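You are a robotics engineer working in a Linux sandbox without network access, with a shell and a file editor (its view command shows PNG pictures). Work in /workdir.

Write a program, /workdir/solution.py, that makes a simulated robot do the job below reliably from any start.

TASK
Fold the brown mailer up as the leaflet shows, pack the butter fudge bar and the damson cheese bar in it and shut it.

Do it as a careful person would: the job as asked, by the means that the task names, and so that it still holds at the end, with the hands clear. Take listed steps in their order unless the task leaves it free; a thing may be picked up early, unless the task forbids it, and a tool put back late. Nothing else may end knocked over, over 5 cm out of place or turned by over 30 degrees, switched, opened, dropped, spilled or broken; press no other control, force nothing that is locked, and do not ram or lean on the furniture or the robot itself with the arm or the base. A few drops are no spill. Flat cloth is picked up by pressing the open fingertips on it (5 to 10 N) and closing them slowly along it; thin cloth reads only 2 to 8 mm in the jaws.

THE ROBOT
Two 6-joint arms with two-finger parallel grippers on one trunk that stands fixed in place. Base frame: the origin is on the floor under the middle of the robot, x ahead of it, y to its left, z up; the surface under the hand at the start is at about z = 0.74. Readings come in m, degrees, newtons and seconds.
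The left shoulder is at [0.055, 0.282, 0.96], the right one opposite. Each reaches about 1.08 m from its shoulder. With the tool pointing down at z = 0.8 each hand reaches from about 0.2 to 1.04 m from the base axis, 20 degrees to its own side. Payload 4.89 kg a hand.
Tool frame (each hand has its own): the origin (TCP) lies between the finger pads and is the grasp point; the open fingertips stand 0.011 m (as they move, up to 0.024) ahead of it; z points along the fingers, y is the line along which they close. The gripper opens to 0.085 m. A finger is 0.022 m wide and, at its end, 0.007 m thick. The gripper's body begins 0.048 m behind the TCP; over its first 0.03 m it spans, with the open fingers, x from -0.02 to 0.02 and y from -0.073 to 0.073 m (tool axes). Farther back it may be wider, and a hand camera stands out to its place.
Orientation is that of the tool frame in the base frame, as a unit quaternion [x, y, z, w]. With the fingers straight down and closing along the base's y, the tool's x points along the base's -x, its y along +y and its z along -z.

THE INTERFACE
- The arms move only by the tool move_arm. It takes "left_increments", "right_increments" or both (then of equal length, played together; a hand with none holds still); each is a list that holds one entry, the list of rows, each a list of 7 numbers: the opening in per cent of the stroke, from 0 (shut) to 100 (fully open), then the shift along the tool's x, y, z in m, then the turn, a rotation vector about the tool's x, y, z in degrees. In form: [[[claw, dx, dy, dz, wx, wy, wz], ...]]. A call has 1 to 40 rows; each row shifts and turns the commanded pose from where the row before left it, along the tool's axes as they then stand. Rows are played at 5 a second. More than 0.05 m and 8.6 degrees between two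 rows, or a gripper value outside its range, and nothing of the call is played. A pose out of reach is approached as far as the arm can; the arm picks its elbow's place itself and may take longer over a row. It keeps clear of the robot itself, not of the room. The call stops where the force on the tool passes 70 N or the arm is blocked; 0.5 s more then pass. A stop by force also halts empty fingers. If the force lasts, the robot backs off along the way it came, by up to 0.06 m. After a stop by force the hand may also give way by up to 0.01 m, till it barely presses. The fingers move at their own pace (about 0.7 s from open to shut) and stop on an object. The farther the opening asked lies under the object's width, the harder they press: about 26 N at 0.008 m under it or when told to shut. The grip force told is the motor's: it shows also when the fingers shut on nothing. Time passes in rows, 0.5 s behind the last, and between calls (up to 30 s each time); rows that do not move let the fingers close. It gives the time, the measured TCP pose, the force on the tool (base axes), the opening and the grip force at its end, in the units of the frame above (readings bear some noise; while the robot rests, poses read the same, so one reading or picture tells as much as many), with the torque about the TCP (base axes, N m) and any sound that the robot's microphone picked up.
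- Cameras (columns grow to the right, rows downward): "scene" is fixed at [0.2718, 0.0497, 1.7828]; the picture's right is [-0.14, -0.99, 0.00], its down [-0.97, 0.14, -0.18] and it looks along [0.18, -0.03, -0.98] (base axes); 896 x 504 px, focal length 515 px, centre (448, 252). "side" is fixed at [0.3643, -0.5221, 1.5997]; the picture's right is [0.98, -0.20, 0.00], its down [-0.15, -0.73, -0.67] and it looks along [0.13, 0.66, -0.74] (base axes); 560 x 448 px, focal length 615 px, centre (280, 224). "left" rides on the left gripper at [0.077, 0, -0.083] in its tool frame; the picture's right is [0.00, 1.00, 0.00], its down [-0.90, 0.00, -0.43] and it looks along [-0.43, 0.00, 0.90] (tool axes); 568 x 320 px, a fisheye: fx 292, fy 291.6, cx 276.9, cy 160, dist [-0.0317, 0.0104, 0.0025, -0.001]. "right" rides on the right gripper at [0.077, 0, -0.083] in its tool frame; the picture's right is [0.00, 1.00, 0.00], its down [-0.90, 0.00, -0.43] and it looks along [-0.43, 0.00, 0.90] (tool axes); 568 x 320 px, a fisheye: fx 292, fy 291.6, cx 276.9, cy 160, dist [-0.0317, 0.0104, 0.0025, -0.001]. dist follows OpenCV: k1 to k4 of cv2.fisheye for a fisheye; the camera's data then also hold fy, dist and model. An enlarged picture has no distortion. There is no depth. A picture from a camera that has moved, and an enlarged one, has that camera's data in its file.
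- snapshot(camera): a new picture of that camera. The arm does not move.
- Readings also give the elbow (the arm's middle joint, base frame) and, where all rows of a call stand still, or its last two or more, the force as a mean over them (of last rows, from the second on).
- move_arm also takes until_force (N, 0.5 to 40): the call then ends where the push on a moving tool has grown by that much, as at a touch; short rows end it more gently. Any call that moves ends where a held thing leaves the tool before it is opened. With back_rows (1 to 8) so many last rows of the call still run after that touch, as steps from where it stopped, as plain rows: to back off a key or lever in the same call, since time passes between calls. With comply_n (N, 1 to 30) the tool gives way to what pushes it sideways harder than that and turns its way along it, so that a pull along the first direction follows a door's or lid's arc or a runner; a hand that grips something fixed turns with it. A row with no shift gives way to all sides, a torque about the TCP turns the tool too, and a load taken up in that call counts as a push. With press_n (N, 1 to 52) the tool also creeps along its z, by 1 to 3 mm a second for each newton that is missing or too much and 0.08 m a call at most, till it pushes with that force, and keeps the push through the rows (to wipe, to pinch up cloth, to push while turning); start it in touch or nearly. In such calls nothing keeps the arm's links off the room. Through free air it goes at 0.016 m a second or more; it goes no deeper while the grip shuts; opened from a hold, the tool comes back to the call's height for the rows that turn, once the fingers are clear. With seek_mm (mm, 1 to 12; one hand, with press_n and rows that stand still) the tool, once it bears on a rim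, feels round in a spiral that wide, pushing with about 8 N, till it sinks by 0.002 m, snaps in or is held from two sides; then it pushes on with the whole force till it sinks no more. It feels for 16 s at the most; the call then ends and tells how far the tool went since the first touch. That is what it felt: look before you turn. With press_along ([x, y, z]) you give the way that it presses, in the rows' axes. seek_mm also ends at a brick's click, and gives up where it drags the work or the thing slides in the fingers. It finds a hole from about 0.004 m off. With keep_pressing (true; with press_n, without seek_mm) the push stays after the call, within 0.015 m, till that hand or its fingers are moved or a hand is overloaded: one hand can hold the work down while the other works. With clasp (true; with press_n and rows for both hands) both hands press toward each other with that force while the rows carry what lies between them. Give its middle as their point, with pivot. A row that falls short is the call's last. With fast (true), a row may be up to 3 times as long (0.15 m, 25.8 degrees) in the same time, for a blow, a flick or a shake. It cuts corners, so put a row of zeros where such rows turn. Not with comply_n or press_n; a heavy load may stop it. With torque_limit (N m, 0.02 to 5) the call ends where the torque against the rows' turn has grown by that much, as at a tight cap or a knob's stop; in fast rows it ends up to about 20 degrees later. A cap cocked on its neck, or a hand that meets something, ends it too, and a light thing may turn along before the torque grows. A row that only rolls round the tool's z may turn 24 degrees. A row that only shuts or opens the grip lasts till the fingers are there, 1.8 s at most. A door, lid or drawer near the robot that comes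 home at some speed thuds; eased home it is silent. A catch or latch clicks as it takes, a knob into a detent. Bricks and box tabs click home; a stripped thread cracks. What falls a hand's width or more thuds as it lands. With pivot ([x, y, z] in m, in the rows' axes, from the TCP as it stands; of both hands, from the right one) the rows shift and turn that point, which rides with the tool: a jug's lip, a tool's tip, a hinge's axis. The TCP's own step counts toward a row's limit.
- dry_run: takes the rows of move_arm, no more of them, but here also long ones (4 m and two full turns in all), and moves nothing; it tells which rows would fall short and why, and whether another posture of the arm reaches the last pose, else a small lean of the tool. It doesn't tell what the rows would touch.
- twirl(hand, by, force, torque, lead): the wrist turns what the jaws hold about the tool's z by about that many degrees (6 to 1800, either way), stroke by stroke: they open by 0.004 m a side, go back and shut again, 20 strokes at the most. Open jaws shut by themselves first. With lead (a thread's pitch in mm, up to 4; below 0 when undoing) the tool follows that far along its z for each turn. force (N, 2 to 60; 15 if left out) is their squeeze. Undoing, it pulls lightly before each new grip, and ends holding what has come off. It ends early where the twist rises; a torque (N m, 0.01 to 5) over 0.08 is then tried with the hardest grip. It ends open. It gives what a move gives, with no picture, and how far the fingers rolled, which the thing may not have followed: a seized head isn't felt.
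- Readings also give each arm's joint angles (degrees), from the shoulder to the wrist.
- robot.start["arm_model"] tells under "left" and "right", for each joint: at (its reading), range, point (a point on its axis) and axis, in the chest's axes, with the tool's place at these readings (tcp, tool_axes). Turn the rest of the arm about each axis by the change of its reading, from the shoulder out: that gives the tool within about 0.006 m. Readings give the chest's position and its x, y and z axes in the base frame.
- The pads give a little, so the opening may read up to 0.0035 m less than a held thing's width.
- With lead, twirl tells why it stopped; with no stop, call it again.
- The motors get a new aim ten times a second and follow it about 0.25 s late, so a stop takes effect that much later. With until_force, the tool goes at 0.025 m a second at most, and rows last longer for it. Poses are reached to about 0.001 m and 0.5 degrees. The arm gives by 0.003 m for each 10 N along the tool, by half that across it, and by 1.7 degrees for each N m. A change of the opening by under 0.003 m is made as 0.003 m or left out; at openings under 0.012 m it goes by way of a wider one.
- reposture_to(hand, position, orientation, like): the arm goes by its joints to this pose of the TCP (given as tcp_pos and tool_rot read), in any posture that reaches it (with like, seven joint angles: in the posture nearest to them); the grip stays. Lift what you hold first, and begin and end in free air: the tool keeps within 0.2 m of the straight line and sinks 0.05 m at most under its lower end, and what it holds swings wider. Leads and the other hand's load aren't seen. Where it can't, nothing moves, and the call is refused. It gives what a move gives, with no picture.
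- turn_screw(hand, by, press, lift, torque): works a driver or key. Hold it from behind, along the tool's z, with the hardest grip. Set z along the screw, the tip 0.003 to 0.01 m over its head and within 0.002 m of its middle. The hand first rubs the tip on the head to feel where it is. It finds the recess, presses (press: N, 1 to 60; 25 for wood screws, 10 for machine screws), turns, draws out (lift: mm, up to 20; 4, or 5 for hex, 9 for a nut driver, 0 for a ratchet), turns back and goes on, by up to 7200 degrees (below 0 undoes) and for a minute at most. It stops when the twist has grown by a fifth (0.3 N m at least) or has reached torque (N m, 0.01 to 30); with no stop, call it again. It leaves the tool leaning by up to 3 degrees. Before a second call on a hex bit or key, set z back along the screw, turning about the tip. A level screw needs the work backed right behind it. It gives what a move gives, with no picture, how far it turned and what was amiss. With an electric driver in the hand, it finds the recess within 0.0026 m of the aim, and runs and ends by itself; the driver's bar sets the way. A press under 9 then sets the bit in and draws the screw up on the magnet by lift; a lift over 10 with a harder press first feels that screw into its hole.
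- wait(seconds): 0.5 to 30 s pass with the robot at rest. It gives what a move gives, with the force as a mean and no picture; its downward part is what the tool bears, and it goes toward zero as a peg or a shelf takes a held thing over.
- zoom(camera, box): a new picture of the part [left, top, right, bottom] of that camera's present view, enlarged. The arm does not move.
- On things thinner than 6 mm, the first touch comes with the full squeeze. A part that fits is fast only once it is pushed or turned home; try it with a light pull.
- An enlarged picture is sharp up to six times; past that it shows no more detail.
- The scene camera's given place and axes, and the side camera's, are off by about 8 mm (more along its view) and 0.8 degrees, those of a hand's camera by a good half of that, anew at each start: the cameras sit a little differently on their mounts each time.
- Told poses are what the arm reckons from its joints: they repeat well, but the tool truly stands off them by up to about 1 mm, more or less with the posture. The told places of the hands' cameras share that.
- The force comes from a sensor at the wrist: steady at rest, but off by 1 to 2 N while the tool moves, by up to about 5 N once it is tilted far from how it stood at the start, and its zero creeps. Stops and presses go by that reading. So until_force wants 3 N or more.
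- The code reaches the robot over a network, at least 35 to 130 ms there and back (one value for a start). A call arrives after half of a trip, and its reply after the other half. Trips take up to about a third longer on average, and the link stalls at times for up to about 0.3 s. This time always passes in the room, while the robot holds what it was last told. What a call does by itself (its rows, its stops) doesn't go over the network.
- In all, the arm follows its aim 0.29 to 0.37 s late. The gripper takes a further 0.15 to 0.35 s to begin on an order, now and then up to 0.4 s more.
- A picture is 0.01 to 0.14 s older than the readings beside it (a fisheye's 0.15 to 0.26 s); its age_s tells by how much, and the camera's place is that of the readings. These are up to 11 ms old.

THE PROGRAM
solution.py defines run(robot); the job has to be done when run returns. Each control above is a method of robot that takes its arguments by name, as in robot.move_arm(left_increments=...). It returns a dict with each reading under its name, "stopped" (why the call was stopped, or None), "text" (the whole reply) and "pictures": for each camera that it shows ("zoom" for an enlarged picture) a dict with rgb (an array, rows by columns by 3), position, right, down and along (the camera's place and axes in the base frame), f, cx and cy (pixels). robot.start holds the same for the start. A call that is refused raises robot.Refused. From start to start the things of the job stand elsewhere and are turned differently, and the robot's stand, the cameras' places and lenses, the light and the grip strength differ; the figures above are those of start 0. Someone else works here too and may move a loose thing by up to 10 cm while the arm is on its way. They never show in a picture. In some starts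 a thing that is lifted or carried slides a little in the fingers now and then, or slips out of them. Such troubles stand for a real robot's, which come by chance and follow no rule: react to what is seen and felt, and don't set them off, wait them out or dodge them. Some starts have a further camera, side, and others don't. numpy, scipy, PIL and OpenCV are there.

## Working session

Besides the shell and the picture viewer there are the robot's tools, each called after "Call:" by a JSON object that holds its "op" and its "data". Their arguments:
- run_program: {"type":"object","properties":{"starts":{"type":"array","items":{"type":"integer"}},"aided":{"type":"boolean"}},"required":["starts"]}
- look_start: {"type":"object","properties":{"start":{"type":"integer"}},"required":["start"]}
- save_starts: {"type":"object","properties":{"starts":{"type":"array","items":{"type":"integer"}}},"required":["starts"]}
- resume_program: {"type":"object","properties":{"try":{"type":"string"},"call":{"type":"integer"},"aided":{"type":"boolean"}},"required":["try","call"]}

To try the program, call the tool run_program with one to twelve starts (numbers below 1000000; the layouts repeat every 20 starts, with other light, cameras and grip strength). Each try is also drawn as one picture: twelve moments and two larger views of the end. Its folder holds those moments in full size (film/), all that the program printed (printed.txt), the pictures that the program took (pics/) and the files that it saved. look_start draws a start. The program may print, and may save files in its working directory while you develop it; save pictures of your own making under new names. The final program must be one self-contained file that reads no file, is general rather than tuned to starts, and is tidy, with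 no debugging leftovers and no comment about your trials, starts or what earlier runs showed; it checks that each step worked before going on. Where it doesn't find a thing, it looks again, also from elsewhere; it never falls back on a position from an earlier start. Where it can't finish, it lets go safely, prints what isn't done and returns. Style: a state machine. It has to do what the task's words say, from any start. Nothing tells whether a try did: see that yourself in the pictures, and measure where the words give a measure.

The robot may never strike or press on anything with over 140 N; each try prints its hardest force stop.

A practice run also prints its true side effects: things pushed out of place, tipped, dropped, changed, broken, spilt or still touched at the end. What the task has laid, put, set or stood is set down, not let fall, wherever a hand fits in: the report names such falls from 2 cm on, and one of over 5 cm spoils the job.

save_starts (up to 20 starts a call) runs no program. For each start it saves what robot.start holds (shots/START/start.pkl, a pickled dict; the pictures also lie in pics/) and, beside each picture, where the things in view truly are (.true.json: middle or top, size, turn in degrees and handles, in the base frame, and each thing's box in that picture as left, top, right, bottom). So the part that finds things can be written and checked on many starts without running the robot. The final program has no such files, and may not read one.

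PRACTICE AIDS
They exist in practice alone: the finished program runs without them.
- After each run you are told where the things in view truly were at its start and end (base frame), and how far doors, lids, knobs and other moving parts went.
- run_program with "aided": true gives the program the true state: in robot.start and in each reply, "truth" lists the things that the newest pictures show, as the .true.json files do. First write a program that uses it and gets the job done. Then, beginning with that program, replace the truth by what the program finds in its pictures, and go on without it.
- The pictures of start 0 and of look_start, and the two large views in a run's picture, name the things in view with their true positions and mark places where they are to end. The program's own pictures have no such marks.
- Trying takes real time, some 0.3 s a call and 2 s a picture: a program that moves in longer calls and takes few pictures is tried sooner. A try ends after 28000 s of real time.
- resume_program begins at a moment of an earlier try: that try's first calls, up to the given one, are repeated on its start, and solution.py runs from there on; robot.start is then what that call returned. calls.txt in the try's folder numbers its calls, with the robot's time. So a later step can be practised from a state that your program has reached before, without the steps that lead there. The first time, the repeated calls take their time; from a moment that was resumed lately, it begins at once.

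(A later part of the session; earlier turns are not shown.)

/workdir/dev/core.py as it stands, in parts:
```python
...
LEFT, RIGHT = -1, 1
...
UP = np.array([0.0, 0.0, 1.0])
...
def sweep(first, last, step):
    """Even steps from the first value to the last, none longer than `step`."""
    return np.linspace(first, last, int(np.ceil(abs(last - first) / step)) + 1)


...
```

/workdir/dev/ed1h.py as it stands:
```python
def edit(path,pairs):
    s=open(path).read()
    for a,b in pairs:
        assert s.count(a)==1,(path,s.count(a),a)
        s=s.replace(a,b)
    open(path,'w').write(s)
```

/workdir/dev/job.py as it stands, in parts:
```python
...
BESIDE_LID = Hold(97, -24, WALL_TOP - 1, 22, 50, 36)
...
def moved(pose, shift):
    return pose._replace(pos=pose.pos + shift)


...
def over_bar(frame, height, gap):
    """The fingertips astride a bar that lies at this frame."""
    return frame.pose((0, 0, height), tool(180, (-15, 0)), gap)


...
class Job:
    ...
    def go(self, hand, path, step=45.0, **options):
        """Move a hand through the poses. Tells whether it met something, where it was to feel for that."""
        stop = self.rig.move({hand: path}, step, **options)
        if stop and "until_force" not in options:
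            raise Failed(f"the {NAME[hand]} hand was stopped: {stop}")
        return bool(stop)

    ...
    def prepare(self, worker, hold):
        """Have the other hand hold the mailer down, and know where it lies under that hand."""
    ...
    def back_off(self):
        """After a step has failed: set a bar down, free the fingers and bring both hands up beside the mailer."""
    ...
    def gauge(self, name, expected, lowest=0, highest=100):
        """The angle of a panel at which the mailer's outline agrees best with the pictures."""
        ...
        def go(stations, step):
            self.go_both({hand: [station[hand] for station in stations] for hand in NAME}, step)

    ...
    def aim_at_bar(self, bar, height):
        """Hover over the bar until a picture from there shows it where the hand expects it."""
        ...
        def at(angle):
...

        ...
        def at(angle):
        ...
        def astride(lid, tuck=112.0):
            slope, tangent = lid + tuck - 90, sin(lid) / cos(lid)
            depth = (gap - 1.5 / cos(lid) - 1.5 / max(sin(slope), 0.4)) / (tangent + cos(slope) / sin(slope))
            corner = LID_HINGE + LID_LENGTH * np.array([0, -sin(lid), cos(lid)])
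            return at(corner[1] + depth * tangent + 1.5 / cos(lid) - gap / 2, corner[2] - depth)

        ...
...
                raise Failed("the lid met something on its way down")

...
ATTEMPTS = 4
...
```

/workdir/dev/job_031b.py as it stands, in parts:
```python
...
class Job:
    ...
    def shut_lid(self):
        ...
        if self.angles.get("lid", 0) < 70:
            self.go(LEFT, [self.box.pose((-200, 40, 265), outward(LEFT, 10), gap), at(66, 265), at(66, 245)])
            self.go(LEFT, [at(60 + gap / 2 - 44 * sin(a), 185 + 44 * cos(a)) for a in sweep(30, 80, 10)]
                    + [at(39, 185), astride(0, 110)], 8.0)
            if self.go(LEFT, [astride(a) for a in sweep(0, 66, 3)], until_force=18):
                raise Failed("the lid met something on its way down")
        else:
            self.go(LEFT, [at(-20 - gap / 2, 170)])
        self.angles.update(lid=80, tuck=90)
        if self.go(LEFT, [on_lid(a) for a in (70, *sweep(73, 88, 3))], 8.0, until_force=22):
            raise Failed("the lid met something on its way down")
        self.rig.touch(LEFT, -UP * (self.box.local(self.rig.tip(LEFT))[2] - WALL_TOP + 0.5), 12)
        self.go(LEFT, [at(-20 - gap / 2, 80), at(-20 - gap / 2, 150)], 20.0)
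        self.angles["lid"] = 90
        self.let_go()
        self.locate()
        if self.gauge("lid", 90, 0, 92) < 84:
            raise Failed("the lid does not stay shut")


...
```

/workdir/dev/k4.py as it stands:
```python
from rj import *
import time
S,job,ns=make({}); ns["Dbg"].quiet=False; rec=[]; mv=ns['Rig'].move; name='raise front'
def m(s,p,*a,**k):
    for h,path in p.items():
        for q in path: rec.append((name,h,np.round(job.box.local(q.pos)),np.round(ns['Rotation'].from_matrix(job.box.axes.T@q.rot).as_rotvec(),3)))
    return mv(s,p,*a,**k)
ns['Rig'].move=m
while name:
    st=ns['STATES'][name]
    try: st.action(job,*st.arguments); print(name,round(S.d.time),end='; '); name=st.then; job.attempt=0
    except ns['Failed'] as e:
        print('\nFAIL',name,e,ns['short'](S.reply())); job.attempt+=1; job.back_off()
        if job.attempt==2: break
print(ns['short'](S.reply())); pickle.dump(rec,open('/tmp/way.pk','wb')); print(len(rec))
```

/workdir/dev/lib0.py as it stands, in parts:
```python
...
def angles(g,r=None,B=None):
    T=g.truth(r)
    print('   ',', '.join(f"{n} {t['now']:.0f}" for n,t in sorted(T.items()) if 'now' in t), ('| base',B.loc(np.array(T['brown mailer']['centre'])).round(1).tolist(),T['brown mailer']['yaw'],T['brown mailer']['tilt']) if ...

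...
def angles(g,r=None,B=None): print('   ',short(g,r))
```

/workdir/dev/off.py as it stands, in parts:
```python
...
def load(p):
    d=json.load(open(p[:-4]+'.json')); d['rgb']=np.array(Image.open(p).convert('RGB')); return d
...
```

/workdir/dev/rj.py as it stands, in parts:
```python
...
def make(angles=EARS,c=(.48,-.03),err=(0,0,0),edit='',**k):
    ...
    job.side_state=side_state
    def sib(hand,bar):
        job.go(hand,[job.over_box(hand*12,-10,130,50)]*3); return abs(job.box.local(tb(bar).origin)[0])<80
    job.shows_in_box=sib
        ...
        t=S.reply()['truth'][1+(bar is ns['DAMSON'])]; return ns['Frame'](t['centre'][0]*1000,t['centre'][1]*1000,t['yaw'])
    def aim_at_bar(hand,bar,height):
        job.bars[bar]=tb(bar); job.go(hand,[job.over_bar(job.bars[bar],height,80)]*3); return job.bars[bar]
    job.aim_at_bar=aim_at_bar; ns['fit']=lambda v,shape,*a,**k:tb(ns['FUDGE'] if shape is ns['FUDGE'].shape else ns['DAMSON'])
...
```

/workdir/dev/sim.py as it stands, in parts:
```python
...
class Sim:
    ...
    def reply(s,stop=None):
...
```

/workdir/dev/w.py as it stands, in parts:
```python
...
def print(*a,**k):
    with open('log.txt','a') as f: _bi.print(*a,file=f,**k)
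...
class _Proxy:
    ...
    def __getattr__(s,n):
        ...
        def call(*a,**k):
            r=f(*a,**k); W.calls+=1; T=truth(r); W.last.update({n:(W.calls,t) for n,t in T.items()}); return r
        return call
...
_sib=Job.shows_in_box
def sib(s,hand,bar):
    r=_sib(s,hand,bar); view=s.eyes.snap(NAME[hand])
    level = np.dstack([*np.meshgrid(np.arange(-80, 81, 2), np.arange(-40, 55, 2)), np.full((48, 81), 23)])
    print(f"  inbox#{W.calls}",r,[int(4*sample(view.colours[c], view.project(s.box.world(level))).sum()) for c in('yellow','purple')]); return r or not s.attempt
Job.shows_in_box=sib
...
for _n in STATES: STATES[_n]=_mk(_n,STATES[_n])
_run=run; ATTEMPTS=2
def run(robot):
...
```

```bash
        self.release(bar, 18)
        self.bars[bar] = goal
        self.go(bar.hand, [over_bar(goal, 60, bar.width + SLACK)])
        self.aim_at_bar(bar, 140)

    # Folding the front and the back

    def pry(self, hand, flap, length, angle, push=14.0, top=42.0):
        """Get a pad behind the edge of a panel. One that lies flat is first lifted by the pad's grip on its edge."""
        rig, inward = self.rig, -self.box.axes @ flap.out
        if angle > 9:
            self.go(hand, [flap.pad(length + 14, 0, 15, 90), flap.pad(length + 14, 0, 15, 5),
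                           flap.pad(length + 2, 3, 15)], 25.0)
            return
        self.go(hand, [flap.pad(length + 8, 0, above=height) for height in (90, 30, 7)])
        idle = -rig.force(hand) @ inward
        on_table = rig.touch(hand, -UP * 11, 3)
        self.go(hand, [rig.shifted(hand, inward * 9 - UP * 0.8 * on_table)], 2.0)
        rig.press(hand, [rig.aim[hand]] * 7, inward, push + idle)
        edge, floor = flap.pad_at(rig.measured(hand))
        if abs(edge + 2 - flap.hinge - length) > 6 or floor > 4:
            raise Failed("the pad missed the card's edge")
        flap.hinge, flap.floor = edge - length, floor - 0.3
        radius = flap.pad_at(rig.aim[hand])[0] - flap.hinge
        rig.press(hand, [flap.pad(radius, a) for a in sweep(0, 24, 4)[1:]], inward, push + idle)
        self.go(hand, [flap.pad(radius, a) for a in sweep(28, top, 5)])
        flap.floor = max(flap.floor, 0.5)
        self.go(hand, [flap.pad(length + 3, top * 0.9), flap.pad(length + 10, top * 0.6, 11),
                       flap.pad(length + 10, 12, 15), flap.pad(length + 2, 3, 15)])

    def raise_front(self):
        """Pry the front wall off the table and swing it past upright."""
        self.prepare(RIGHT, ON_BACK)
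        angle = self.gauge("front", 0) if self.attempt else 0
        if angle >= 35:
            return
        wall = Flap(self.box, (0, -1), 59, 30)
        self.go(RIGHT, [self.box.pose((170, -130, 130), wall.rot(7), PRY_GAP)])
        self.springy.add("front")
        self.pry(RIGHT, wall, 67, angle)
        self.go(RIGHT, [wall.behind(wall.point(67, a), a, 15, np.interp(a, [65, 95], [8, 15]))
                        for a in sweep(10, 100, 6)])
        self.go(RIGHT, [wall.pad(r, a, 15) for r, a in ((54, 80), (60, 60), (74, 42), (90, 36), (110, 50))]
                + [self.box.pose((170, -120, 150), wall.rot(7), PRY_GAP)], 35.0)
        if self.gauge("front", 48) < 30:
            raise Failed("the front wall did not come up")

    def raise_back(self):
        """Take the tuck flap as a handle and swing the lid and the back wall up by it."""
        if self.attempt and self.gauge("back", 0) > 40:
            return
        self.prepare(RIGHT, ON_LID)
        angle = self.gauge("tuck", 0) if self.attempt else 0
        wall, tuck = Flap(self.box, (0, 1), 59, 25), Flap(self.box, (0, 1), 241, 25)

        def pinched(swing, gap=0.0):
            stand = np.interp(swing, [30, 90], [68, 90])
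            return self.box.pose(wall.point(182, swing) + 38 * wall.direction(stand), wall.rot(90 - stand), gap)

        def upright(swing, gap=0.0, above=38.0):
            return self.box.pose(wall.point(182, swing) + UP * above, wall.rot(0), gap)

        self.go(RIGHT, [self.box.pose((170, 250, 140), tuck.rot(7), PRY_GAP)])
        self.springy.add("tuck")
        self.pry(RIGHT, tuck, 62, angle)
        wall.floor, wall.hinge = tuck.floor, tuck.hinge - 182
        self.go(RIGHT, [tuck.behind(tuck.point(62, a), a, np.interp(a, [45, 68], [15, 22]), 8)
                        for a in sweep(10, 68, 6)] + [tuck.pad(48, 68, 22), tuck.pad(40, 68, 22)])
        half_shut = moved(pinched(0, 20), -self.box.axes @ tuck.normal(68) * 8.5)
        self.go(RIGHT, [half_shut] * 4 + [pinched(0)] * 6)
        if not pinches_card(self.opening(RIGHT)):
            raise Failed("the fingers missed the tuck flap")
        self.let_go()
        self.take_hold(LEFT, ON_SIDE)
        self.springy.add("back")
        self.go(RIGHT, [pinched(a) for a in sweep(0, 132, 4)[1:]])
        self.go(RIGHT, [upright(a) for a in sweep(132, 70, 6)] + [upright(70, 40)] * 5 + [upright(70, 40, 83)]
                + [self.box.pose((230, 100, 265), wall.rot(0), 40)], 35.0)
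        self.angles.update(back=58, tuck=2)
        self.let_go()
        if self.gauge("back", 58) < 40:
            raise Failed("the back wall did not come up")

    def overbend(self, wall):
        """Press a wall down into the box so far that it springs back to about upright."""
        def at(angle):
            return wall.face(47 / -cos(angle), angle)

        peak = 162 if self.attempt else 159
        self.go(RIGHT, [at(a) for a in sweep(137, peak, 3)] + [at(peak)] * 2)
        for _ in range(3):
            short = self.rig.measured(RIGHT).pos - at(peak).pos
            if short[2] < 1.5 or self.rig.force(RIGHT)[2] > 42:
                break
            self.go(RIGHT, [self.rig.shifted(RIGHT, -np.clip(short, -5, 5))] * 3)

    def set_back(self):
        """Push the lid over from behind, slide down it to the back wall and set that wall's crease."""
        self.prepare(RIGHT, ON_SIDE)
        wall, box = Flap(self.box, (0, 1), 59, 25), self.box
        first = min(self.angles["back"], 80) - 14
        start = wall.face(226, first, 15)
        self.go(RIGHT, [box.pose((230, 200, 260), wall.rot(0)), moved(start, box.axes @ (150, 15, 50)),
                        moved(start, box.axes @ (0, 15, 30)), start])
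        self.go(RIGHT, [wall.face(222, a, 15) for a in sweep(first + 4, 100, 4)])
        self.go(RIGHT, [wall.face(r, a, 12) for r, a in zip(np.linspace(215, 140, 8), np.linspace(105, 131, 8))]
                + [wall.face(r, 132, lean) for r, lean in ((110, 10), (85, 5), (60, 0))], 15.0)
        self.overbend(wall)
        way_back = ((60, 135, 0), (90, 130, 10), (140, 122, 15), (190, 108, 15), (220, 95, 15), (225, 80, 15),
                    (245, 68, 15))
        self.go(RIGHT, [wall.face(*spot) for spot in way_back]
                + [box.pose((60, 150, 290), wall.rot(0)), box.pose((230, 100, 280), wall.rot(0))], 35.0)
        self.angles.update({("ear", side, BACK): -26 for side in NAME})
        if self.gauge("back", 87) < 76:
            raise Failed("the back wall does not stay up")

    def set_front(self):
        """Push the front wall over and set its crease."""
        self.prepare(RIGHT, ON_SIDE)
        wall, box = Flap(self.box, (0, -1), 59, 25), self.box

        def past_edge(angle):
            lean = np.interp(angle, [30, 50, 90], [6, 8, 0])
            return box.pose(wall.point(66, angle) + wall.out * 13 - UP * 18, wall.rot(lean))

        self.go(RIGHT, [box.pose((230, -140, 190), wall.rot(0)), box.pose((25, -150, 110), wall.rot(0)),
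                        box.pose((25, -146, 16), wall.rot(4))])
        self.go(RIGHT, [past_edge(a) for a in sweep(30, 90, 10)]
                + [wall.face(np.interp(a, [110, 135], [44, 52]), a) for a in sweep(98, 130, 8)], 35.0)
        self.overbend(wall)
        self.go(RIGHT, [wall.face(np.interp(a, [110, 150], [42, 50]), a) for a in sweep(150, 70, 8)]
                + [box.pose((40, -115, 100), wall.rot(0)), box.pose((170, -110, 150), wall.rot(0))], 35.0)
        self.angles.update({("ear", side, FRONT): -34 for side in NAME})
        if self.gauge("front", 88) < 76:
            raise Failed("the front wall does not stay up")

    def fold_ear(self, side, end):
        """Sweep an ear in, low down so that its wall stays up, and far enough that it springs back to square."""
        def at(angle):
            if end == BACK:
                radius, lean_u = 44, np.interp(angle, [50, 150], [50, 0])
                lean_v = np.interp(angle, [30, 120], [0, -24])
            else:
                radius, lean_u = 40, np.interp(angle, [-30, 10, 50, 125, 160], [5, 16, 32, 32, 18])
                lean_v = np.interp(angle, [110, 150], [0, 8])
            along = np.array([side * cos(angle), -end * sin(angle), 0])
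            normal = np.array([side * sin(angle), end * cos(angle), 0])
            hinge = np.array([side * 90, end * 59, np.interp(angle, [50, 130], [13, 11])])
            return against(self.box, hinge + along * radius + normal * 1.5, normal, forward(side * lean_u, lean_v))

        start = self.box.pose((side * 128, end * 132, 13), self.box.axes.T @ at(-30).rot)
        if end == BACK:
            wide = self.box.pose((side * 240, 110, 160), forward(side * 30))
        else:
            wide = self.box.pose((side * 200, -70, 150), forward())
        self.go(side, [wide, withdrawn(start, 120), withdrawn(start, 30)])
        self.go(side, [start] + [at(a) for a in sweep(0, 160, 10)] + [at(160)] * 2, 12.0)
        self.go(side, [at(a) for a in sweep(160, 60, 12)] + [withdrawn(at(60), 110)], 20.0)
        self.angles["ear", side, end] = 83

    def fold_ears(self, side):
        self.prepare(side, ON_SIDE)
        for end in (BACK, FRONT):
            if self.angles["ear", side, end] < 50:
                self.fold_ear(side, end)
        self.go(side, [self.box.pose((side * 230, -20, 170), forward(side * 20))])
        self.gauge("back", 85, 50)
        self.gauge("front", 85, 50)
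        if min(self.gauge(("ear", side, end), 83, -40) for end in (BACK, FRONT)) < 50:
            raise Failed("an ear still stands out")

    def square_walls(self):
        """Nudge the front and back walls upright where they lean out too far for the side walls to close."""
        self.prepare(LEFT, ON_SIDE)
        box = self.box
        front, back = Flap(box, (0, -1), 59, -25, LEFT), Flap(box, (0, 1), 59, -25, LEFT)
        rot, past = front.rot(0), 14 * self.attempt
        if self.gauge("front", 85, 30) < 83:
            there_and_back = (*sweep(55, 92 + past, 6), 92 + past, *sweep(90 + past, 70, 5))
            self.go(LEFT, [box.pose((-200, -130, 130), rot), box.pose((-25, -125, 100), rot), front.face(50, 45)])
            self.go(LEFT, [front.face(45, a) for a in there_and_back], 10.0)
            self.go(LEFT, [box.pose((-25, -115, 100), rot), box.pose((-220, -100, 200), rot)])
        if self.gauge("back", 85, 30) < 83:
            there_and_back = (*sweep(60, 98 + past, 4), *sweep(96 + past, 74, 4))
            self.go(LEFT, [box.pose((-230, 190, 215), rot), back.face(222, 56, 10)])
            self.go(LEFT, [back.face(222, a, 10) for a in there_and_back]
                    + [back.face(265, 72, 10), box.pose((-230, 100, 280), rot)], 35.0)
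        if min(self.gauge("front", 88, 30), self.gauge("back", 88, 30)) < 78:
            raise Failed("the front or back wall leans out")

    # Folding the sides

    def raise_side(self, side):
        """Lift a side panel by its free end and swing it up to the ears."""
        self.prepare(side, ON_BASE)
        if self.attempt:
            if self.side_state(side, (FLAT, LIFTED, RAISED)) == RAISED:
                return
            for end in (BACK, FRONT):
                self.fold_ear(side, end)
        angle = self.gauge(("inner", side), 0) if self.attempt else 0
        outer, inner = Flap(self.box, (side, 0), 93.2), Flap(self.box, (side, 0), 165)

        def at(swing):
            stand = swing + np.interp(swing, [0, 88], [42, 55])
            return inner.behind(outer.point(71.8, swing) + 67.5 * outer.direction(stand), stand,
                                np.interp(swing, [30, 80], [15, 22]), np.interp(swing, [10, 50], [8, 16]))

        self.springy.add(("inner", side))
        self.pry(side, inner, 67.5, angle, 12.0, 52.0)
        outer.floor, outer.hinge = inner.floor, inner.hinge - 71.8
        self.springy.add(("outer", side))
        self.go(side, [inner.behind(inner.point(67.5, a), a, 15, 8) for a in sweep(10, 42, 6)]
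                + [at(a) for a in sweep(0, 86, 4)[1:]])
        self.go(side, [outer.pad(118, a, 20) for a in sweep(96, 56, 8)]
                + [outer.pad(r, a, 15) for r, a in ((130, 42), (155, 32), (175, 40), (230, 48))], 35.0)
        if self.side_state(side, (FLAT, LIFTED, RAISED)) != RAISED:
            raise Failed("the side wall did not come up")

    def inner_pad(self, side, u, z, gap=62.0, v=-6.0, lean=0.0):
        """The jaws across a side wall, with the tip of the inner pad at this place."""
        return self.box.pose((side * u, v, z), forward(0, -lean), gap, (0, side * gap / 2, 0))

    def roll_side(self, side, state):
        """Stand a side wall up against the ears, and fold its inner panel down over them."""
        def outer_pad(u, z, lean=45.0):
            return self.box.pose((side * u, -6, z), forward(side * lean), 62.0, (0, -side * 31, 0))

        pad = functools.partial(self.inner_pad, side)
        if state == RAISED:
            self.go(side, [pad(255, 170), pad(255, 125), pad(250, 50)]
                    + [pad(106 + 114 * cos(a), 114 * sin(a)) for a in sweep(26, 106, 8)], 35.0)
            # A finger that slides toward the crease bends that crease, and leaves the wall's narrow top standing.
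            self.go(side, [pad(92 + r * cos(a), 75 + r * sin(a))
                           for r, a in zip(np.linspace(56, 40, 11), sweep(116, 196, 8))])
        else:
            self.go(side, [outer_pad(210, 140), outer_pad(195, 75), outer_pad(165, 48)], 30.0)
            self.go(side, [outer_pad(96 + 57 * cos(a), 57 * sin(a)) for a in sweep(36, 90, 8)]
                    + [outer_pad(96, 56, lean) for lean in sweep(45, 0, 5)], 10.0)
        self.angles.update(zip([(part, side) for part in SIDE_PANELS], ROLLED[0]))
        # The outer pad keeps the wall from falling back, without ever striking it against the ears.
        arc = (46, 52, 55, 60, 65, 73, 82), (52, 43, 35, 28, 24, 24, 27)
        self.go(side, [pad(u, np.interp(u, *arc), max(98.5 - u, 20)) for u in sweep(46, 82, 3)], 4.5)

    def lock_side(self, side):
        """Roll the inner wall over the ears; a pad pushes it outward while the palm presses its tabs home."""
        self.prepare(side, ON_BASE)
        rig, out, pad = self.rig, self.box.axes @ (side, 0, 0), functools.partial(self.inner_pad, side)
        state = self.side_state(side, (RAISED, *ROLLED, LOCKED)) if self.attempt else RAISED
        if state == LOCKED:
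            self.go(side, [pad(76, 130, 30), pad(76, 100, 30), pad(76, 50, 30), pad(79, 35, 22)], 20.0)
        else:
            self.roll_side(side, state)
        clicks = rig.clicks
        for push, lift in ((15, 0), (18, 0), (14, 6), (20, 3)):
            self.go(side, [pad(82, 30, 20, 18, 32), pad(83, 22, 20, 18, 32)])
            rises = np.array([0, 0, 0, 0, 0.4, 0.7, 1]) * lift
            rig.press(side, [rig.shifted(side, out * 4 + UP * rise) for rise in rises], out, push)
            rig.press(side, [rig.shifted(side, -UP * depth) for depth in sweep(3, 31, 2)], out, push)
            if rig.clicks >= clicks + 2 or state == LOCKED:
                break
        self.go(side, [pad(83, 26, 20, 18, 32), pad(81, 40, 26, 14, 32), pad(81, 100, 26, 0, 32),
                       pad(110, 140, 26, -10, 10)], 35.0)
        if self.side_state(side, (*ROLLED, LOCKED)) != LOCKED:
            raise Failed("the tabs did not click into their slots")
        self.springy -= {("outer", side), ("inner", side)}
        self.angles.update({("ear", side, end): 90 for end in (FRONT, BACK)}, front=88, back=89)
        if self.angles.get(("outer", -side), 0) > 80:
            self.springy = {"lid"}

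    # Packing

    def over_box(self, u, v, z, gap):
        return self.box.pose((u, v, z), forward(0, -15), gap)

    def shows_in_box(self, bar):
        """Whether enough of the bar's colour shows inside the box."""
        self.go(bar.hand, [self.over_box(bar.hand * 12, -10, 130, 50)] * 3)
        view = self.eyes.snap(NAME[bar.hand])
        u, v = np.meshgrid(np.arange(-80, 81, 2), np.arange(-40, 55, 2))
        level = self.box.world(np.dstack([u, v, np.full_like(u, 23)]))
        return 4 * sample(view.colours[bar.shape.colour], view.project(level)).sum() > 600

    def lay_in(self, bar):
        """See how the bar sits in the fingers, then lower it into the box, its length from front to back."""
        hand, gap = bar.hand, bar.width - SQUEEZE
        self.go(hand, [self.over_box(hand * 215, 0, 22, gap)] * 3, 25.0)
        beside = (*self.box.world((hand * 215, 0, 0))[:2], self.box.yaw + 90)
        self.bars[bar], held = Frame(*beside), Frame(*beside, TABLE + 15)
        seen = self.holds(bar) and fit([self.eyes.snap(NAME[hand])], bar.shape, held, {}, reaches=(40, 20, 10, 4))
        if not seen:
            raise Failed(f"the {bar.name} slipped")
        v = 1.5 - self.box.local(seen.origin)[1]
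        over_wall = ((hand * 190, v - 10, 100), (hand * 60, v - 5, 100), (bar.u, v, 92))
        self.go(hand, [self.over_box(*spot, gap) for spot in over_wall], 30.0)
        if not self.holds(bar):
            raise Failed(f"the {bar.name} slipped")
        self.go(hand, [self.over_box(bar.u, v, 4, gap)], 4.0, until_force=3.5)
        if self.height(hand) > 40:
            raise Failed(f"the {bar.name} met something on its way down")
        self.release(bar)
        self.go(hand, [self.over_box(bar.u, v, z, bar.width + SLACK) for z in (40, 100)])

    def make_room(self, hand):
        """Push the first bar to the left, though not as far as where the lid's wing comes down."""
        def at(u, z, v=2.0):
            return self.over_box(u, v, z, 0)

        self.go(hand, [at(-5, 100)] * 4 + [at(0, 45), at(26, 33)], 35.0)
        if not self.go(hand, [at(26, 11)], 5.0, until_force=5):
            self.go(hand, [at(-12, 11)], 5.0, until_force=10)
        self.go(hand, [self.rig.shifted(hand, self.box.axes @ (7, 0, z)) for z in (0, 30)] + [at(-8, 100, 0)], 20.0)

    def pack(self, bar):
        """Lay a bar in the box, beside the other."""
        self.prepare(bar.hand, ON_WALL)
        if not (self.attempt and self.shows_in_box(bar)):
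            if self.attempt:
                self.stand_by([bar.hand])
            self.pick(bar)
            self.lay_in(bar)
        if bar is FUDGE:
            self.make_room(bar.hand)
        packed = self.shows_in_box(bar)
        self.go(bar.hand, [self.over_box(bar.hand * 170, -40, 160, 50)])
        if not packed:
            raise Failed(f"the {bar.name} does not show in the box")

    # Shutting

    def fold_tuck(self):
        """Pinch the tuck flap from the side and turn it forward."""
        def at(angle, gap, u=45.0):
            swing = turn([angle, 0, 0])
            return self.box.pose(LID_HINGE + (0, 1, LID_LENGTH) + swing @ (u, 0, 28), swing @ sideways(RIGHT, 70), gap)

        self.prepare(RIGHT, ON_WALL)
        self.go(RIGHT, [self.box.pose((260, 0, 240), forward(30), 50), withdrawn(at(0, 50), 130),
                        withdrawn(at(0, 50), 50)])
        self.go(RIGHT, [at(0, 50)] + [at(0, 0)] * 7, 15.0)
        if not pinches_card(self.opening(RIGHT)):
            raise Failed("the fingers missed the tuck flap")
        self.go(RIGHT, [at(a, 0) for a in (*sweep(0, 80, 6), *sweep(80, 44, 8))])
        self.go(RIGHT, [at(44, 30)] * 5 + [at(44, 30, 100), at(30, 50, 170)]
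                + [self.box.pose((260, 0, 230), forward(25), 50)], 35.0)
        if self.gauge("tuck", 39) < 25:
            raise Failed("the tuck flap does not stay folded")

    def fold_wing(self, side):
        """Sweep a wing round with one finger, then pinch it to the lid, so that it springs back to square."""
        rot = sideways(side)
        front = np.sign(-rot[1, 1])
        corners = np.array([(x * sign, front * y, z) for x, y, z in ((11, -3, 0), (11, 3.5, 0), (7.5, 10, -6))
                            for sign in (1, -1)])

        def swept(angle):
            along, normal = np.array([side * cos(angle), -sin(angle), 0]), np.array([side * sin(angle), cos(angle), 0])
            spot = np.array([side * 82, 60, 117]) + along * 46 + normal * (1.5 + np.max(-corners @ rot.T @ normal))
            return self.box.pose(spot, rot, 50, (0, front * 28, 0))

        def pinch(gap, u=40.0):
            return self.box.pose((side * u, 62.5 - gap / 2, 117), rot, gap)

        self.prepare(side, ON_WALL)
        self.go(side, [self.box.pose((side * 260, 0, 210), forward(side * 30), 50),
                       self.box.pose((side * 220, 60, 170), rot, 50), withdrawn(swept(-20), 60), swept(-20)])
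        self.go(side, [swept(a) for a in sweep(-20, 125, 8)], 12.0)
        self.go(side, [pinch(gap) for gap in sweep(46, 13.5, 4)] + [pinch(13.5)] * 5)
        self.go(side, [pinch(gap) for gap in sweep(18, 82, 6)] + [pinch(82)] * 3
                + [pinch(82, 60), pinch(82, 105), withdrawn(pinch(82, 105), 90)], 15.0)
        self.go(side, [self.box.pose((side * 250, -10, 200), forward(side * 30), 82)])
        if self.gauge(("wing", side), 91, 0, 110) < 70:
            raise Failed("a wing of the lid still stands out")

    def shut_lid(self):
        """One finger brings the lid down while the other keeps the tuck flap bent in till it is past the front wall."""
        gap = 56.0

        def at(v, z, u=0.0):
            return self.box.pose((u, v, z), outward(LEFT, 10), gap)

        def astride(lid, tuck=112.0):
            slope, tangent = lid + tuck - 90, sin(lid) / cos(lid)
            depth = (gap - 1.5 / cos(lid) - 1.5 / max(sin(slope), 0.4)) / (tangent + cos(slope) / sin(slope))
            corner = LID_HINGE + LID_LENGTH * np.array([0, -sin(lid), cos(lid)])
            return at(corner[1] + depth * tangent + 1.5 / cos(lid) - gap / 2, corner[2] - depth)

        def on_lid(lid):
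            return at(-20 - gap / 2, LID_HINGE[2] + (1.5 + 80 * cos(lid)) / sin(lid))

        def press(path, step, force):
            if self.go(LEFT, path, step, until_force=force):
                raise Failed("the lid met something on its way down")

        self.prepare(LEFT, BESIDE_LID)
        lid = self.angles.get("lid", 0)
        if lid < 10:
            self.go(LEFT, [at(40, 265, -200), at(66, 265), at(66, 245)])
            self.go(LEFT, [at(60 + gap / 2 - 44 * sin(a), 185 + 44 * cos(a)) for a in sweep(30, 80, 10)]
                    + [at(39, 185), astride(0, 110)], 8.0)
        elif lid < 66:
            self.go(LEFT, [at(40, 265, -200), moved(astride(lid), UP * 85)])
        else:
            self.go(LEFT, [at(-20 - gap / 2, 170)])
        if lid < 66:
            press([astride(a) for a in sweep(lid if lid >= 10 else 0, 66, 3)], 45.0, 18)
        press([on_lid(a) for a in (70, *sweep(73, 88, 3))], 8.0, 22)
        self.rig.touch(LEFT, -UP * (self.height(LEFT) - WALL_TOP + 0.5), 12)
        self.go(LEFT, [at(-20 - gap / 2, 80), at(-20 - gap / 2, 150)], 20.0)
        self.angles.update(lid=90, tuck=90)
        self.let_go()
        self.locate()
        if self.gauge("lid", 90, 0, 92) < 84:
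            raise Failed("the lid does not stay shut")
        if self.gauge("tuck", 90) < 60:
            raise Failed("the tuck flap is outside the front wall")


# ---------------------------------------------------------------- the state machine

State = collections.namedtuple("State", "aim action arguments then")
STATES = {
    "survey": State("find the mailer and the bars", Job.survey, (), "lay out"),
    "lay out": State("lay the blank out", Job.lay_out, (), "raise front"),
    "raise front": State("raise the front wall", Job.raise_front, (), "raise back"),
    "raise back": State("raise the back wall", Job.raise_back, (), "set back"),
    "set back": State("crease the back wall", Job.set_back, (), "set front"),
    "set front": State("crease the front wall", Job.set_front, (), "right ears"),
    "right ears": State("fold the right ears in", Job.fold_ears, (RIGHT,), "left ears"),
    "left ears": State("fold the left ears in", Job.fold_ears, (LEFT,), "square"),
    "square": State("square the walls", Job.square_walls, (), "raise left"),
    "raise left": State("raise the left wall", Job.raise_side, (LEFT,), "lock left"),
    "lock left": State("lock the left wall", Job.lock_side, (LEFT,), "raise right"),
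    "raise right": State("raise the right wall", Job.raise_side, (RIGHT,), "lock right"),
    "lock right": State("lock the right wall", Job.lock_side, (RIGHT,), "pack fudge"),
    "pack fudge": State("pack the butter fudge bar", Job.pack, (FUDGE,), "pack damson"),
    "pack damson": State("pack the damson cheese bar", Job.pack, (DAMSON,), "fold tuck"),
    "fold tuck": State("fold the tuck flap", Job.fold_tuck, (), "right wing"),
    "right wing": State("fold the lid's right wing", Job.fold_wing, (RIGHT,), "left wing"),
    "left wing": State("fold the lid's left wing", Job.fold_wing, (LEFT,), "shut"),
    "shut": State("shut the lid", Job.shut_lid, (), None),
}
ATTEMPTS = 4


def left_to_do(name):
    return [STATES[name].aim] + left_to_do(STATES[name].then) if name else []


def run(robot):
    """Go from state to state. One that fails is tried again once the hands have backed off."""
    job, name = Job(robot), "survey"
    while name:
        state = STATES[name]
        try:
            state.action(job, *state.arguments)
            name, job.attempt = state.then, 0
        except (Failed, robot.Refused) as trouble:
            print(f"Could not {state.aim}: {trouble}.")
            job.attempt += 1
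            with contextlib.suppress(Failed, robot.Refused):
                job.back_off()
            if job.attempt == ATTEMPTS:
                print("Not done: " + "; ".join(left_to_do(name)) + ".")
                return
    print("The mailer is folded, packed and shut.")
E
cat > ed2.py <<'E'
from ed1h import edit
edit('core.py',[('import contextlib\n','import contextlib\nimport functools\n')])
edit('see.py',[('''MAP_CORNER = np.array''','''MAP_CORNER = np.array'''),
('''

def cells(points):''','''
ALL_ROUND = np.arange(-180, 180, 4)


def cells(points):'''),
('''def fit(views, shape''','''def find_bar(bar, views, near=None, radius=np.inf):
    """Roughly where the pictures show a bar, or None."""
    guess, score = search(views, bar.shape, {}, np.arange(-90, 90, 6), near, radius)
    return guess if score > 0.35 else None


def fit(views, shape''')])
E
sed -n 2,7p ed1.py > ed1h.py; python3 ed2.py; awk 'length>120{print FILENAME": "FNR": "length}' core.py see.py job.py; sed -n '/^MAP_CELLS/,/^def cells/p' see.py; python3 -m pyflakes --version; python3 -m pycodestyle --version
```

```text
MAP_CELLS = np.dstack(np.meshgrid(np.arange(MAP_SIZE[1]), np.arange(MAP_SIZE[0]))) * CELL + MAP_CORNER

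ALL_ROUND = np.arange(-180, 180, 4)
def cells(points):
python3.13: No module named pyflakes
python3.13: No module named pycodestyle
```

```bash
cd /workdir/dev; cat > ed3.py <<'E'
from ed1h import edit
edit('see.py',[('MAP_CORNER\n\nALL_ROUND = np.arange(-180, 180, 4)\n','MAP_CORNER\nALL_ROUND = np.arange(-180, 180, 4)  # the turns at which the flat blank is sought\n')])
edit('job.py',[
('''        self.prepare(LEFT, BESIDE_LID)
        lid = self.angles.get("lid", 0)
''','''        if self.attempt:
            self.gauge("lid", 0, 0, 92)
            self.gauge("tuck", 90)
        self.prepare(LEFT, BESIDE_LID)
        lid = self.angles.get("lid", 0)
'''),
('''                    + [at(39, 185), astride(0, 110)], 8.0)
''','''                    + [at(39, 185), astride(0, 110)], 8.0)
            press([astride(a) for a in sweep(0, 66, 3)], 45.0, 18)
'''),
('''moved(astride(lid), UP * 85)])
''','''moved(astride(lid), UP * 85)])
            press([astride(a) for a in sweep(lid, 66, 3)], 45.0, 18)
'''),
('''        if lid < 66:
            press([astride(a) for a in sweep(lid if lid >= 10 else 0, 66, 3)], 45.0, 18)
''','''        self.angles.update(lid=80, tuck=90)
'''),
('''        self.angles.update(lid=90, tuck=90)
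''','''        self.angles["lid"] = 90
'''),
])
edit('rj.py',[('def sib(hand,bar):\n','def sib(bar):\n        hand=bar.hand\n'),('def aim_at_bar(hand,bar,height):\n','def aim_at_bar(bar,height):\n        hand=bar.hand\n'),('job.over_bar(',"ns['over_bar'](")])
edit('w.py',[('def sib(s,hand,bar):\n    r=_sib(s,hand,bar);','def sib(s,bar):\n    hand=bar.hand; r=_sib(s,bar);'),('return r or not s.attempt','return r'),('; ATTEMPTS=2','')])
E
python3 ed3.py; python3 k4.py > /tmp/k4_after.txt 2>&1; tail -n 2 /tmp/k4_after.txt | cut -c1-300; python3 - <<'E'
import pickle,numpy as np
a=pickle.load(open('/tmp/way_before.pk','rb')); b=pickle.load(open('/tmp/way.pk','rb'))
print(len(a),len(b))
from collections import Counter
c=Counter(); 
for x,y in zip(a,b):
    d=np.abs(x[2]-y[2]).max(); r=np.abs(x[3]-y[3]).max()
    if x[:2]!=y[:2] or d>1.5 or (r>.02 and r<3): c[x[0]]+=1; print(x,y) if c[x[0]]<3 else 0
print(c)
E
```

```text
shut 556; BW91 FW86 LBE90 LFE90 LIW90 LLW93 LOW90 LWT90 L91 RBE90 RFE90 RIW90 RLW94 ROW90 RWT90 TF89 @0,0,1 y0 b(-48,1,13 y0) d(16,1,13 y-0)
1248
1248 1248
('lock left', -1, array([-96.,  -6., 148.]), array([ 2.221, -2.221,  0.   ])) ('lock left', -1, array([-98.,  -6., 143.]), array([ 2.221, -2.221,  0.   ]))
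('lock left', -1, array([-90.,  -6., 142.]), array([ 2.221, -2.221,  0.   ])) ('lock left', -1, array([-93.,  -6., 138.]), array([ 2.221, -2.221,  0.   ]))
('lock right', 1, array([ 96.,  -6., 148.]), array([ 2.221, -2.221,  0.   ])) ('lock right', 1, array([ 98.,  -6., 143.]), array([ 2.221, -2.221,  0.   ]))
('lock right', 1, array([ 90.,  -6., 142.]), array([ 2.221, -2.221,  0.   ])) ('lock right', 1, array([ 93.,  -6., 138.]), array([ 2.221, -2.221,  0.   ]))
Counter({'lock left': 8, 'lock right': 8})
```

```bash
cd /workdir/dev; cat > k7.py <<'E'
from rj import *
from multiprocessing import Pool
def one(cut):
    S,job,ns=make(); ns['Dbg'].quiet=True; S.rec=False; name='raise left'; go=ns['Job'].go; out=[]
    def g(s,hand,path,step=45.0,**o):
        if o.get('until_force')==18 and not s.attempt:
            go(s,hand,path[:cut],step,**o); return True
        return go(s,hand,path,step,**o)
    ns['Job'].go=g
    while name:
        st=ns['STATES'][name]
        try: st.action(job,*st.arguments); name=st.then; job.attempt=0
        except ns['Failed'] as e:
            job.attempt+=1; job.back_off(); out.append(f"FAIL {name} {e} -> {ns['short'](S.reply())}")
            if job.attempt==3: break
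    return f"cut {cut}\n"+'\n'.join(out)+'\nEND '+ns['short'](S.reply())
for l in Pool(2).imap(one,[8,14,19,23]): print(l)
E
timeout 560 python3 k7.py | sed -E 's/([LR][BF]E|[LR](IW|OW|WT))[0-9]+ //g'
```

```text
cut 8
FAIL shut the lid met something on its way down -> BW91 FW86 LLW94 L10 RLW94 TF60 @-0,0,1 y-0 b(-49,1,13 y0) d(16,1,13 y-0)
END BW91 FW86 LLW93 L91 RLW94 TF89 @0,0,1 y0 b(-48,1,13 y0) d(16,1,13 y-0)
cut 14
FAIL shut the lid met something on its way down -> BW91 FW86 LLW94 L20 RLW94 TF61 @-0,0,1 y-0 b(-49,1,13 y0) d(16,1,13 y-0)
END BW91 FW86 LLW93 L91 RLW94 TF89 @0,0,1 y0 b(-48,1,13 y0) d(16,1,13 y-0)
cut 19
FAIL shut the lid met something on its way down -> BW91 FW86 LLW94 L26 RLW94 TF61 @-0,0,1 y-0 b(-49,1,13 y0) d(16,1,13 y-0)
END BW91 FW86 LLW93 L91 RLW94 TF89 @0,0,1 y0 b(-48,1,13 y0) d(16,1,13 y-0)
cut 23
FAIL shut the lid met something on its way down -> BW91 FW86 LLW94 L32 RLW94 TF61 @-0,0,1 y-0 b(-49,1,13 y0) d(16,1,13 y-0)
END BW91 FW86 LLW93 L91 RLW94 TF89 @0,0,1 y0 b(-48,1,13 y0) d(16,1,13 y0)
```

```bash
cd /workdir; cat > fin.sh <<'E'
#!/bin/bash
# build the final single file and check names
cd /workdir; cat dev/core.py dev/see.py dev/job.py > solution.py
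python3 - <<'P'
import ast,builtins,dis,types,re
src=open('solution.py').read(); ns={}; code=compile(src,'solution.py','exec'); exec(code,ns)
used=set()
def walk(c):
    for i in dis.get_instructions(c):
        if i.opname in('LOAD_GLOBAL','LOAD_NAME'): used.add(i.argval)
    for k in c.co_consts:
        if isinstance(k,types.CodeType): walk(k)
walk(code)
print('undefined',[n for n in used if n not in ns and not hasattr(builtins,n)],'unused',[n for n in ns if n not in used and n[0]!='_'])
t=ast.parse(src); attrs={n.attr for n in ast.walk(t) if isinstance(n,ast.Attribute)}
for c in t.body:
    if isinstance(c,ast.ClassDef):
        own={f.name for f in c.body if isinstance(f,ast.FunctionDef)}|{n.attr for n in ast.walk(c) if isinstance(n,ast.Attribute) and isinstance(n.ctx,ast.Store)}
        print(c.name,'unused',[f for f in own if f not in attrs and f[0]!='_'],'missing',{n.attr for n in ast.walk(c) if isinstance(n,ast.Attribute) and getattr(n.value,'id','')=='self'}-own)
print('lines',src.count('\n'),'long',[i+1 for i,l in enumerate(src.split('\n')) if len(l)>120])
P
E
chmod +x fin.sh; ./fin.sh
```

```text
undefined [] unused ['run']
Failed unused [] missing set()
Frame unused [] missing set()
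Rig unused [] missing set()
Shape unused [] missing set()
View unused [] missing set()
Eyes unused [] missing set()
Table unused [] missing set()
Flap unused [] missing set()
Job unused [] missing set()
lines 1560 long []
```

Call:
{"op": "run_program", "data": {"starts": [200,202,205,206,207,209,212,213,214,216,217,218], "aided": false}}

```text
start 200: the program ran to its end; ended at 732 s after 361 calls; force stops 2, the hardest at 82 N; side effects: none; picture: runs/038_start200/film.png
truly, at the start (base frame, m): brown mailer middle [0.357, -0.067, 0.741], turned -67.0 degrees; butter fudge bar middle [0.534, 0.316, 0.75], turned -70.0 degrees; brown mailer inside top [0.361, -0.065, 0.743], turned -67.0 degrees; damson cheese bar middle [0.535, -0.232, 0.75], turned -42.0 degrees; brown mailer left lid wing middle [0.486, 0.103, 0.741], turned to 0.0 degrees (shut 90.0, open 0.0); brown mailer tuck flap middle [0.607, 0.038, 0.741], turned to -0.0 degrees (shut 90.0, open 0.0); brown mailer lid middle [0.527, 0.004, 0.741], turned to -0.0 degrees (shut 90.0, open 0.0); brown mailer right inner wall middle [0.435, -0.251, 0.741], turned to 0.0 degrees (shut 90.0, open 0.0); brown mailer left back ear middle [0.397, 0.076, 0.741], turned to 0.0 degrees (shut 90.0, open 0.0); brown mailer right back ear middle [0.486, -0.139, 0.741], turned to 0.0 degrees (shut 90.0, open 0.0); brown mailer right wall top middle [0.421, -0.218, 0.741], turned to 0.0 degrees (shut 90.0, open 0.0); brown mailer right lid wing middle [0.568, -0.095, 0.741], turned to 0.0 degrees (shut 90.0, open 0.0); brown mailer right outer wall middle [0.406, -0.184, 0.741], turned to -0.0 degrees (shut 90.0, open 0.0); brown mailer back wall middle [0.443, -0.031, 0.741], turned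 to -0.0 degrees (shut 90.0, open 0.0); leaflet middle [0.848, -0.106, 0.873], turned -92.0 degrees; brown mailer right front ear middle [0.318, -0.209, 0.741], turned to -0.0 degrees (shut 90.0, open 0.0)
truly, at the end (base frame, m): brown mailer middle [0.406, -0.032, 0.741], turned -87.0 degrees; butter fudge bar middle [0.404, 0.016, 0.753], turned 4.0 degrees; brown mailer inside top [0.41, -0.031, 0.743], turned -87.0 degrees; damson cheese bar middle [0.409, -0.049, 0.753], turned 3.0 degrees; brown mailer left wall top middle [0.401, 0.058, 0.809], turned to 89.3 degrees (shut 90.0, open 0.0); brown mailer right wall top middle [0.411, -0.122, 0.808], turned to 92.7 degrees (shut 90.0, open 0.0); brown mailer left outer wall middle [0.4, 0.062, 0.775], turned to 89.6 degrees (shut 90.0, open 0.0); brown mailer right outer wall middle [0.411, -0.125, 0.775], turned to 89.6 degrees (shut 90.0, open 0.0); brown mailer left lid wing middle [0.402, 0.05, 0.781], turned to 91.4 degrees (shut 90.0, open 0.0); brown mailer left front ear middle [0.368, 0.057, 0.774], turned to 89.5 degrees (shut 90.0, open 0.0); brown mailer right front ear middle [0.378, -0.123, 0.774], turned to 89.5 degrees (shut 90.0, open 0.0); brown mailer right lid wing middle [0.411, -0.113, 0.781], turned to 92.0 degrees (shut 90.0, open 0.0); brown mailer left inner wall middle [0.401, 0.055, 0.776], turned to 90.1 degrees (shut 90.0, open 0.0); brown mailer right inner wall middle [0.41, -0.118, 0.775], turned to 86.7 degrees (shut 90.0, open 0.0); brown mailer left back ear middle [0.432, 0.06, 0.773], turned to 89.5 degrees (shut 90.0, open 0.0); brown mailer right back ear middle [0.442, -0.12, 0.773], turned to 89.5 degrees (shut 90.0, open 0.0)
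truly, parts that move: brown mailer left lid wing turns from 90 (shut) to 0 (open) degrees: 0 at the start, 0 to 167.4 on the way, 91.4 at the end; brown mailer tuck flap turns from 90 (shut) to 0 (open) degrees: -0 at the start, -42.6 to 111.6 on the way, 88.6 at the end; brown mailer lid turns from 90 (shut) to 0 (open) degrees: -0 at the start, -1 to 91.1 on the way, 91.1 at the end; brown mailer right inner wall turns from 90 (shut) to 0 (open) degrees: 0 at the start, 0 to 130.1 on the way, 86.7 at the end; brown mailer left back ear turns from 90 (shut) to 0 (open) degrees: 0 at the start, -70.2 to 157.6 on the way, 89.5 at the end; brown mailer right back ear turns from 90 (shut) to 0 (open) degrees: 0 at the start, -70.2 to 156.5 on the way, 89.5 at the end; brown mailer right wall top turns from 90 (shut) to 0 (open) degrees: 0 at the start, -0.9 to 93.6 on the way, 92.7 at the end; brown mailer right lid wing turns from 90 (shut) to 0 (open) degrees: 0 at the start, 0 to 168.3 on the way, 92 at the end
Could not lay the blank out: the hands were stopped: stopped in row 10 (left hand): the force on the tool passed its limit at 75 N (the readings are from after the stop); the commanded pose is now the measured one.
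Could not lay the blank out: the hands were stopped: stopped in row 9 (left hand): the force on the tool passed its limit at 82 N (the readings are from after the stop); the commanded pose is now the measured one.
The mailer is folded, packed and shut.

start 202: the program ran to its end; ended at 692 s after 354 calls; force stops 0; side effects: none; picture: runs/038_start202/film.png
truly, at the start (base frame, m): brown mailer middle [0.499, -0.126, 0.741], turned 66.0 degrees; butter fudge bar middle [0.57, 0.188, 0.75], turned -156.0 degrees; brown mailer inside top [0.495, -0.125, 0.743], turned 66.0 degrees; damson cheese bar middle [0.634, -0.382, 0.75], turned -32.0 degrees; brown mailer right inner wall middle [0.58, 0.057, 0.741], turned to 0.0 degrees (shut 90.0, open 0.0); brown mailer right wall top middle [0.566, 0.023, 0.741], turned to 0.0 degrees (shut 90.0, open 0.0); brown mailer left front ear middle [0.535, -0.27, 0.741], turned to -0.0 degrees (shut 90.0, open 0.0); brown mailer right outer wall middle [0.551, -0.01, 0.741], turned to -0.0 degrees (shut 90.0, open 0.0); brown mailer right back ear middle [0.463, 0.017, 0.741], turned to 0.0 degrees (shut 90.0, open 0.0); brown mailer right front ear middle [0.63, -0.057, 0.741], turned to -0.0 degrees (shut 90.0, open 0.0); brown mailer right lid wing middle [0.375, 0.046, 0.741], turned to 0.0 degrees (shut 90.0, open 0.0); brown mailer left inner wall middle [0.418, -0.309, 0.741], turned to 0.0 degrees (shut 90.0, open 0.0); brown mailer left wall top middle [0.433, -0.276, 0.741], turned to 0.0 degrees (shut 90.0, open 0.0); brown mailer front wall middle [0.583, -0.164, 0.741], turned to 0.0 degrees (shut 90.0, open 0.0); brown mailer left outer wall middle [0.448, -0.242, 0.741],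 turned to -0.0 degrees (shut 90.0, open 0.0); brown mailer back wall middle [0.414, -0.089, 0.741], turned to -0.0 degrees (shut 90.0, open 0.0)
truly, at the end (base frame, m): brown mailer middle [0.441, -0.035, 0.741], turned -85.0 degrees; butter fudge bar middle [0.437, 0.016, 0.753], turned -174.0 degrees; brown mailer inside top [0.445, -0.034, 0.743], turned -85.0 degrees; damson cheese bar middle [0.444, -0.05, 0.753], turned 5.0 degrees; brown mailer right wall top middle [0.45, -0.125, 0.808], turned to 93.0 degrees (shut 90.0, open 0.0); brown mailer left wall top middle [0.432, 0.055, 0.809], turned to 90.1 degrees (shut 90.0, open 0.0); brown mailer right outer wall middle [0.45, -0.128, 0.775], turned to 89.6 degrees (shut 90.0, open 0.0); brown mailer left outer wall middle [0.432, 0.058, 0.775], turned to 89.6 degrees (shut 90.0, open 0.0); brown mailer right lid wing middle [0.45, -0.116, 0.781], turned to 91.3 degrees (shut 90.0, open 0.0); brown mailer right front ear middle [0.417, -0.128, 0.774], turned to 89.5 degrees (shut 90.0, open 0.0); brown mailer right inner wall middle [0.449, -0.121, 0.775], turned to 86.4 degrees (shut 90.0, open 0.0); brown mailer left lid wing middle [0.434, 0.046, 0.781], turned to 91.1 degrees (shut 90.0, open 0.0); brown mailer left front ear middle [0.4, 0.052, 0.774], turned to 89.5 degrees (shut 90.0, open 0.0); brown mailer right back ear middle [0.481, -0.122, 0.773], turned to 89.5 degrees (shut 90.0, open 0.0); brown mailer left inner wall middle [0.433, 0.051, 0.776], turned to 89.3 degrees (shut 90.0, open 0.0); brown mailer left back ear middle [0.464, 0.058, 0.773], turned to 89.5 degrees (shut 90.0, open 0.0)
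truly, parts that move: brown mailer right inner wall turns from 90 (shut) to 0 (open) degrees: 0 at the start, 0 to 131.5 on the way, 86.4 at the end; brown mailer right wall top turns from 90 (shut) to 0 (open) degrees: 0 at the start, -0.3 to 94.1 on the way, 93 at the end; brown mailer left front ear turns from 90 (shut) to 0 (open) degrees: -0 at the start, -70.5 to 156.2 on the way, 89.5 at the end; brown mailer right outer wall turns from 90 (shut) to 0 (open) degrees: -0 at the start, -0.2 to 90.5 on the way, 89.6 at the end; brown mailer right back ear turns from 90 (shut) to 0 (open) degrees: 0 at the start, -63.7 to 159.2 on the way, 89.5 at the end; brown mailer right front ear turns from 90 (shut) to 0 (open) degrees: -0 at the start, -70.5 to 157.3 on the way, 89.5 at the end; brown mailer right lid wing turns from 90 (shut) to 0 (open) degrees: 0 at the start, 0 to 168.5 on the way, 91.3 at the end; brown mailer left inner wall turns from 90 (shut) to 0 (open) degrees: 0 at the start, 0 to 126.4 on the way, 89.3 at the end
The mailer is folded, packed and shut.

start 205: the program ran to its end; ended at 690 s after 346 calls; force stops 0; side effects: none; picture: runs/038_start205/film.png
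truly, at the start (base frame, m): brown mailer middle [0.59, 0.139, 0.741], turned -103.0 degrees; butter fudge bar middle [0.734, 0.37, 0.75], turned 165.0 degrees; brown mailer inside top [0.594, 0.138, 0.743], turned -103.0 degrees; damson cheese bar middle [0.732, -0.195, 0.75], turned 179.0 degrees; brown mailer left front ear middle [0.527, 0.272, 0.741], turned to -0.0 degrees (shut 90.0, open 0.0); brown mailer right inner wall middle [0.547, -0.056, 0.741], turned to 0.0 degrees (shut 90.0, open 0.0); brown mailer right wall top middle [0.555, -0.021, 0.741], turned to 0.0 degrees (shut 90.0, open 0.0); brown mailer left wall top middle [0.626, 0.299, 0.741], turned to 0.0 degrees (shut 90.0, open 0.0); brown mailer left outer wall middle [0.618, 0.263, 0.741], turned to -0.0 degrees (shut 90.0, open 0.0); brown mailer left inner wall middle [0.634, 0.334, 0.741], turned to 0.0 degrees (shut 90.0, open 0.0); brown mailer right back ear middle [0.654, 0.006, 0.741], turned to 0.0 degrees (shut 90.0, open 0.0); brown mailer right outer wall middle [0.563, 0.015, 0.741], turned to -0.0 degrees (shut 90.0, open 0.0); brown mailer front wall middle [0.501, 0.159, 0.741], turned to 0.0 degrees (shut 90.0, open 0.0); brown mailer right lid wing middle [0.747, -0.006, 0.741], turned to 0.0 degrees (shut 90.0, open 0.0); brown mailer left back ear middle [0.705, 0.232, 0.741], turned to 0.0 degrees (shut 90.0, open 0.0); brown mailer right front ear middle [0.476, 0.045, 0.741], turned to -0.0 degrees (shut 90.0, open 0.0)
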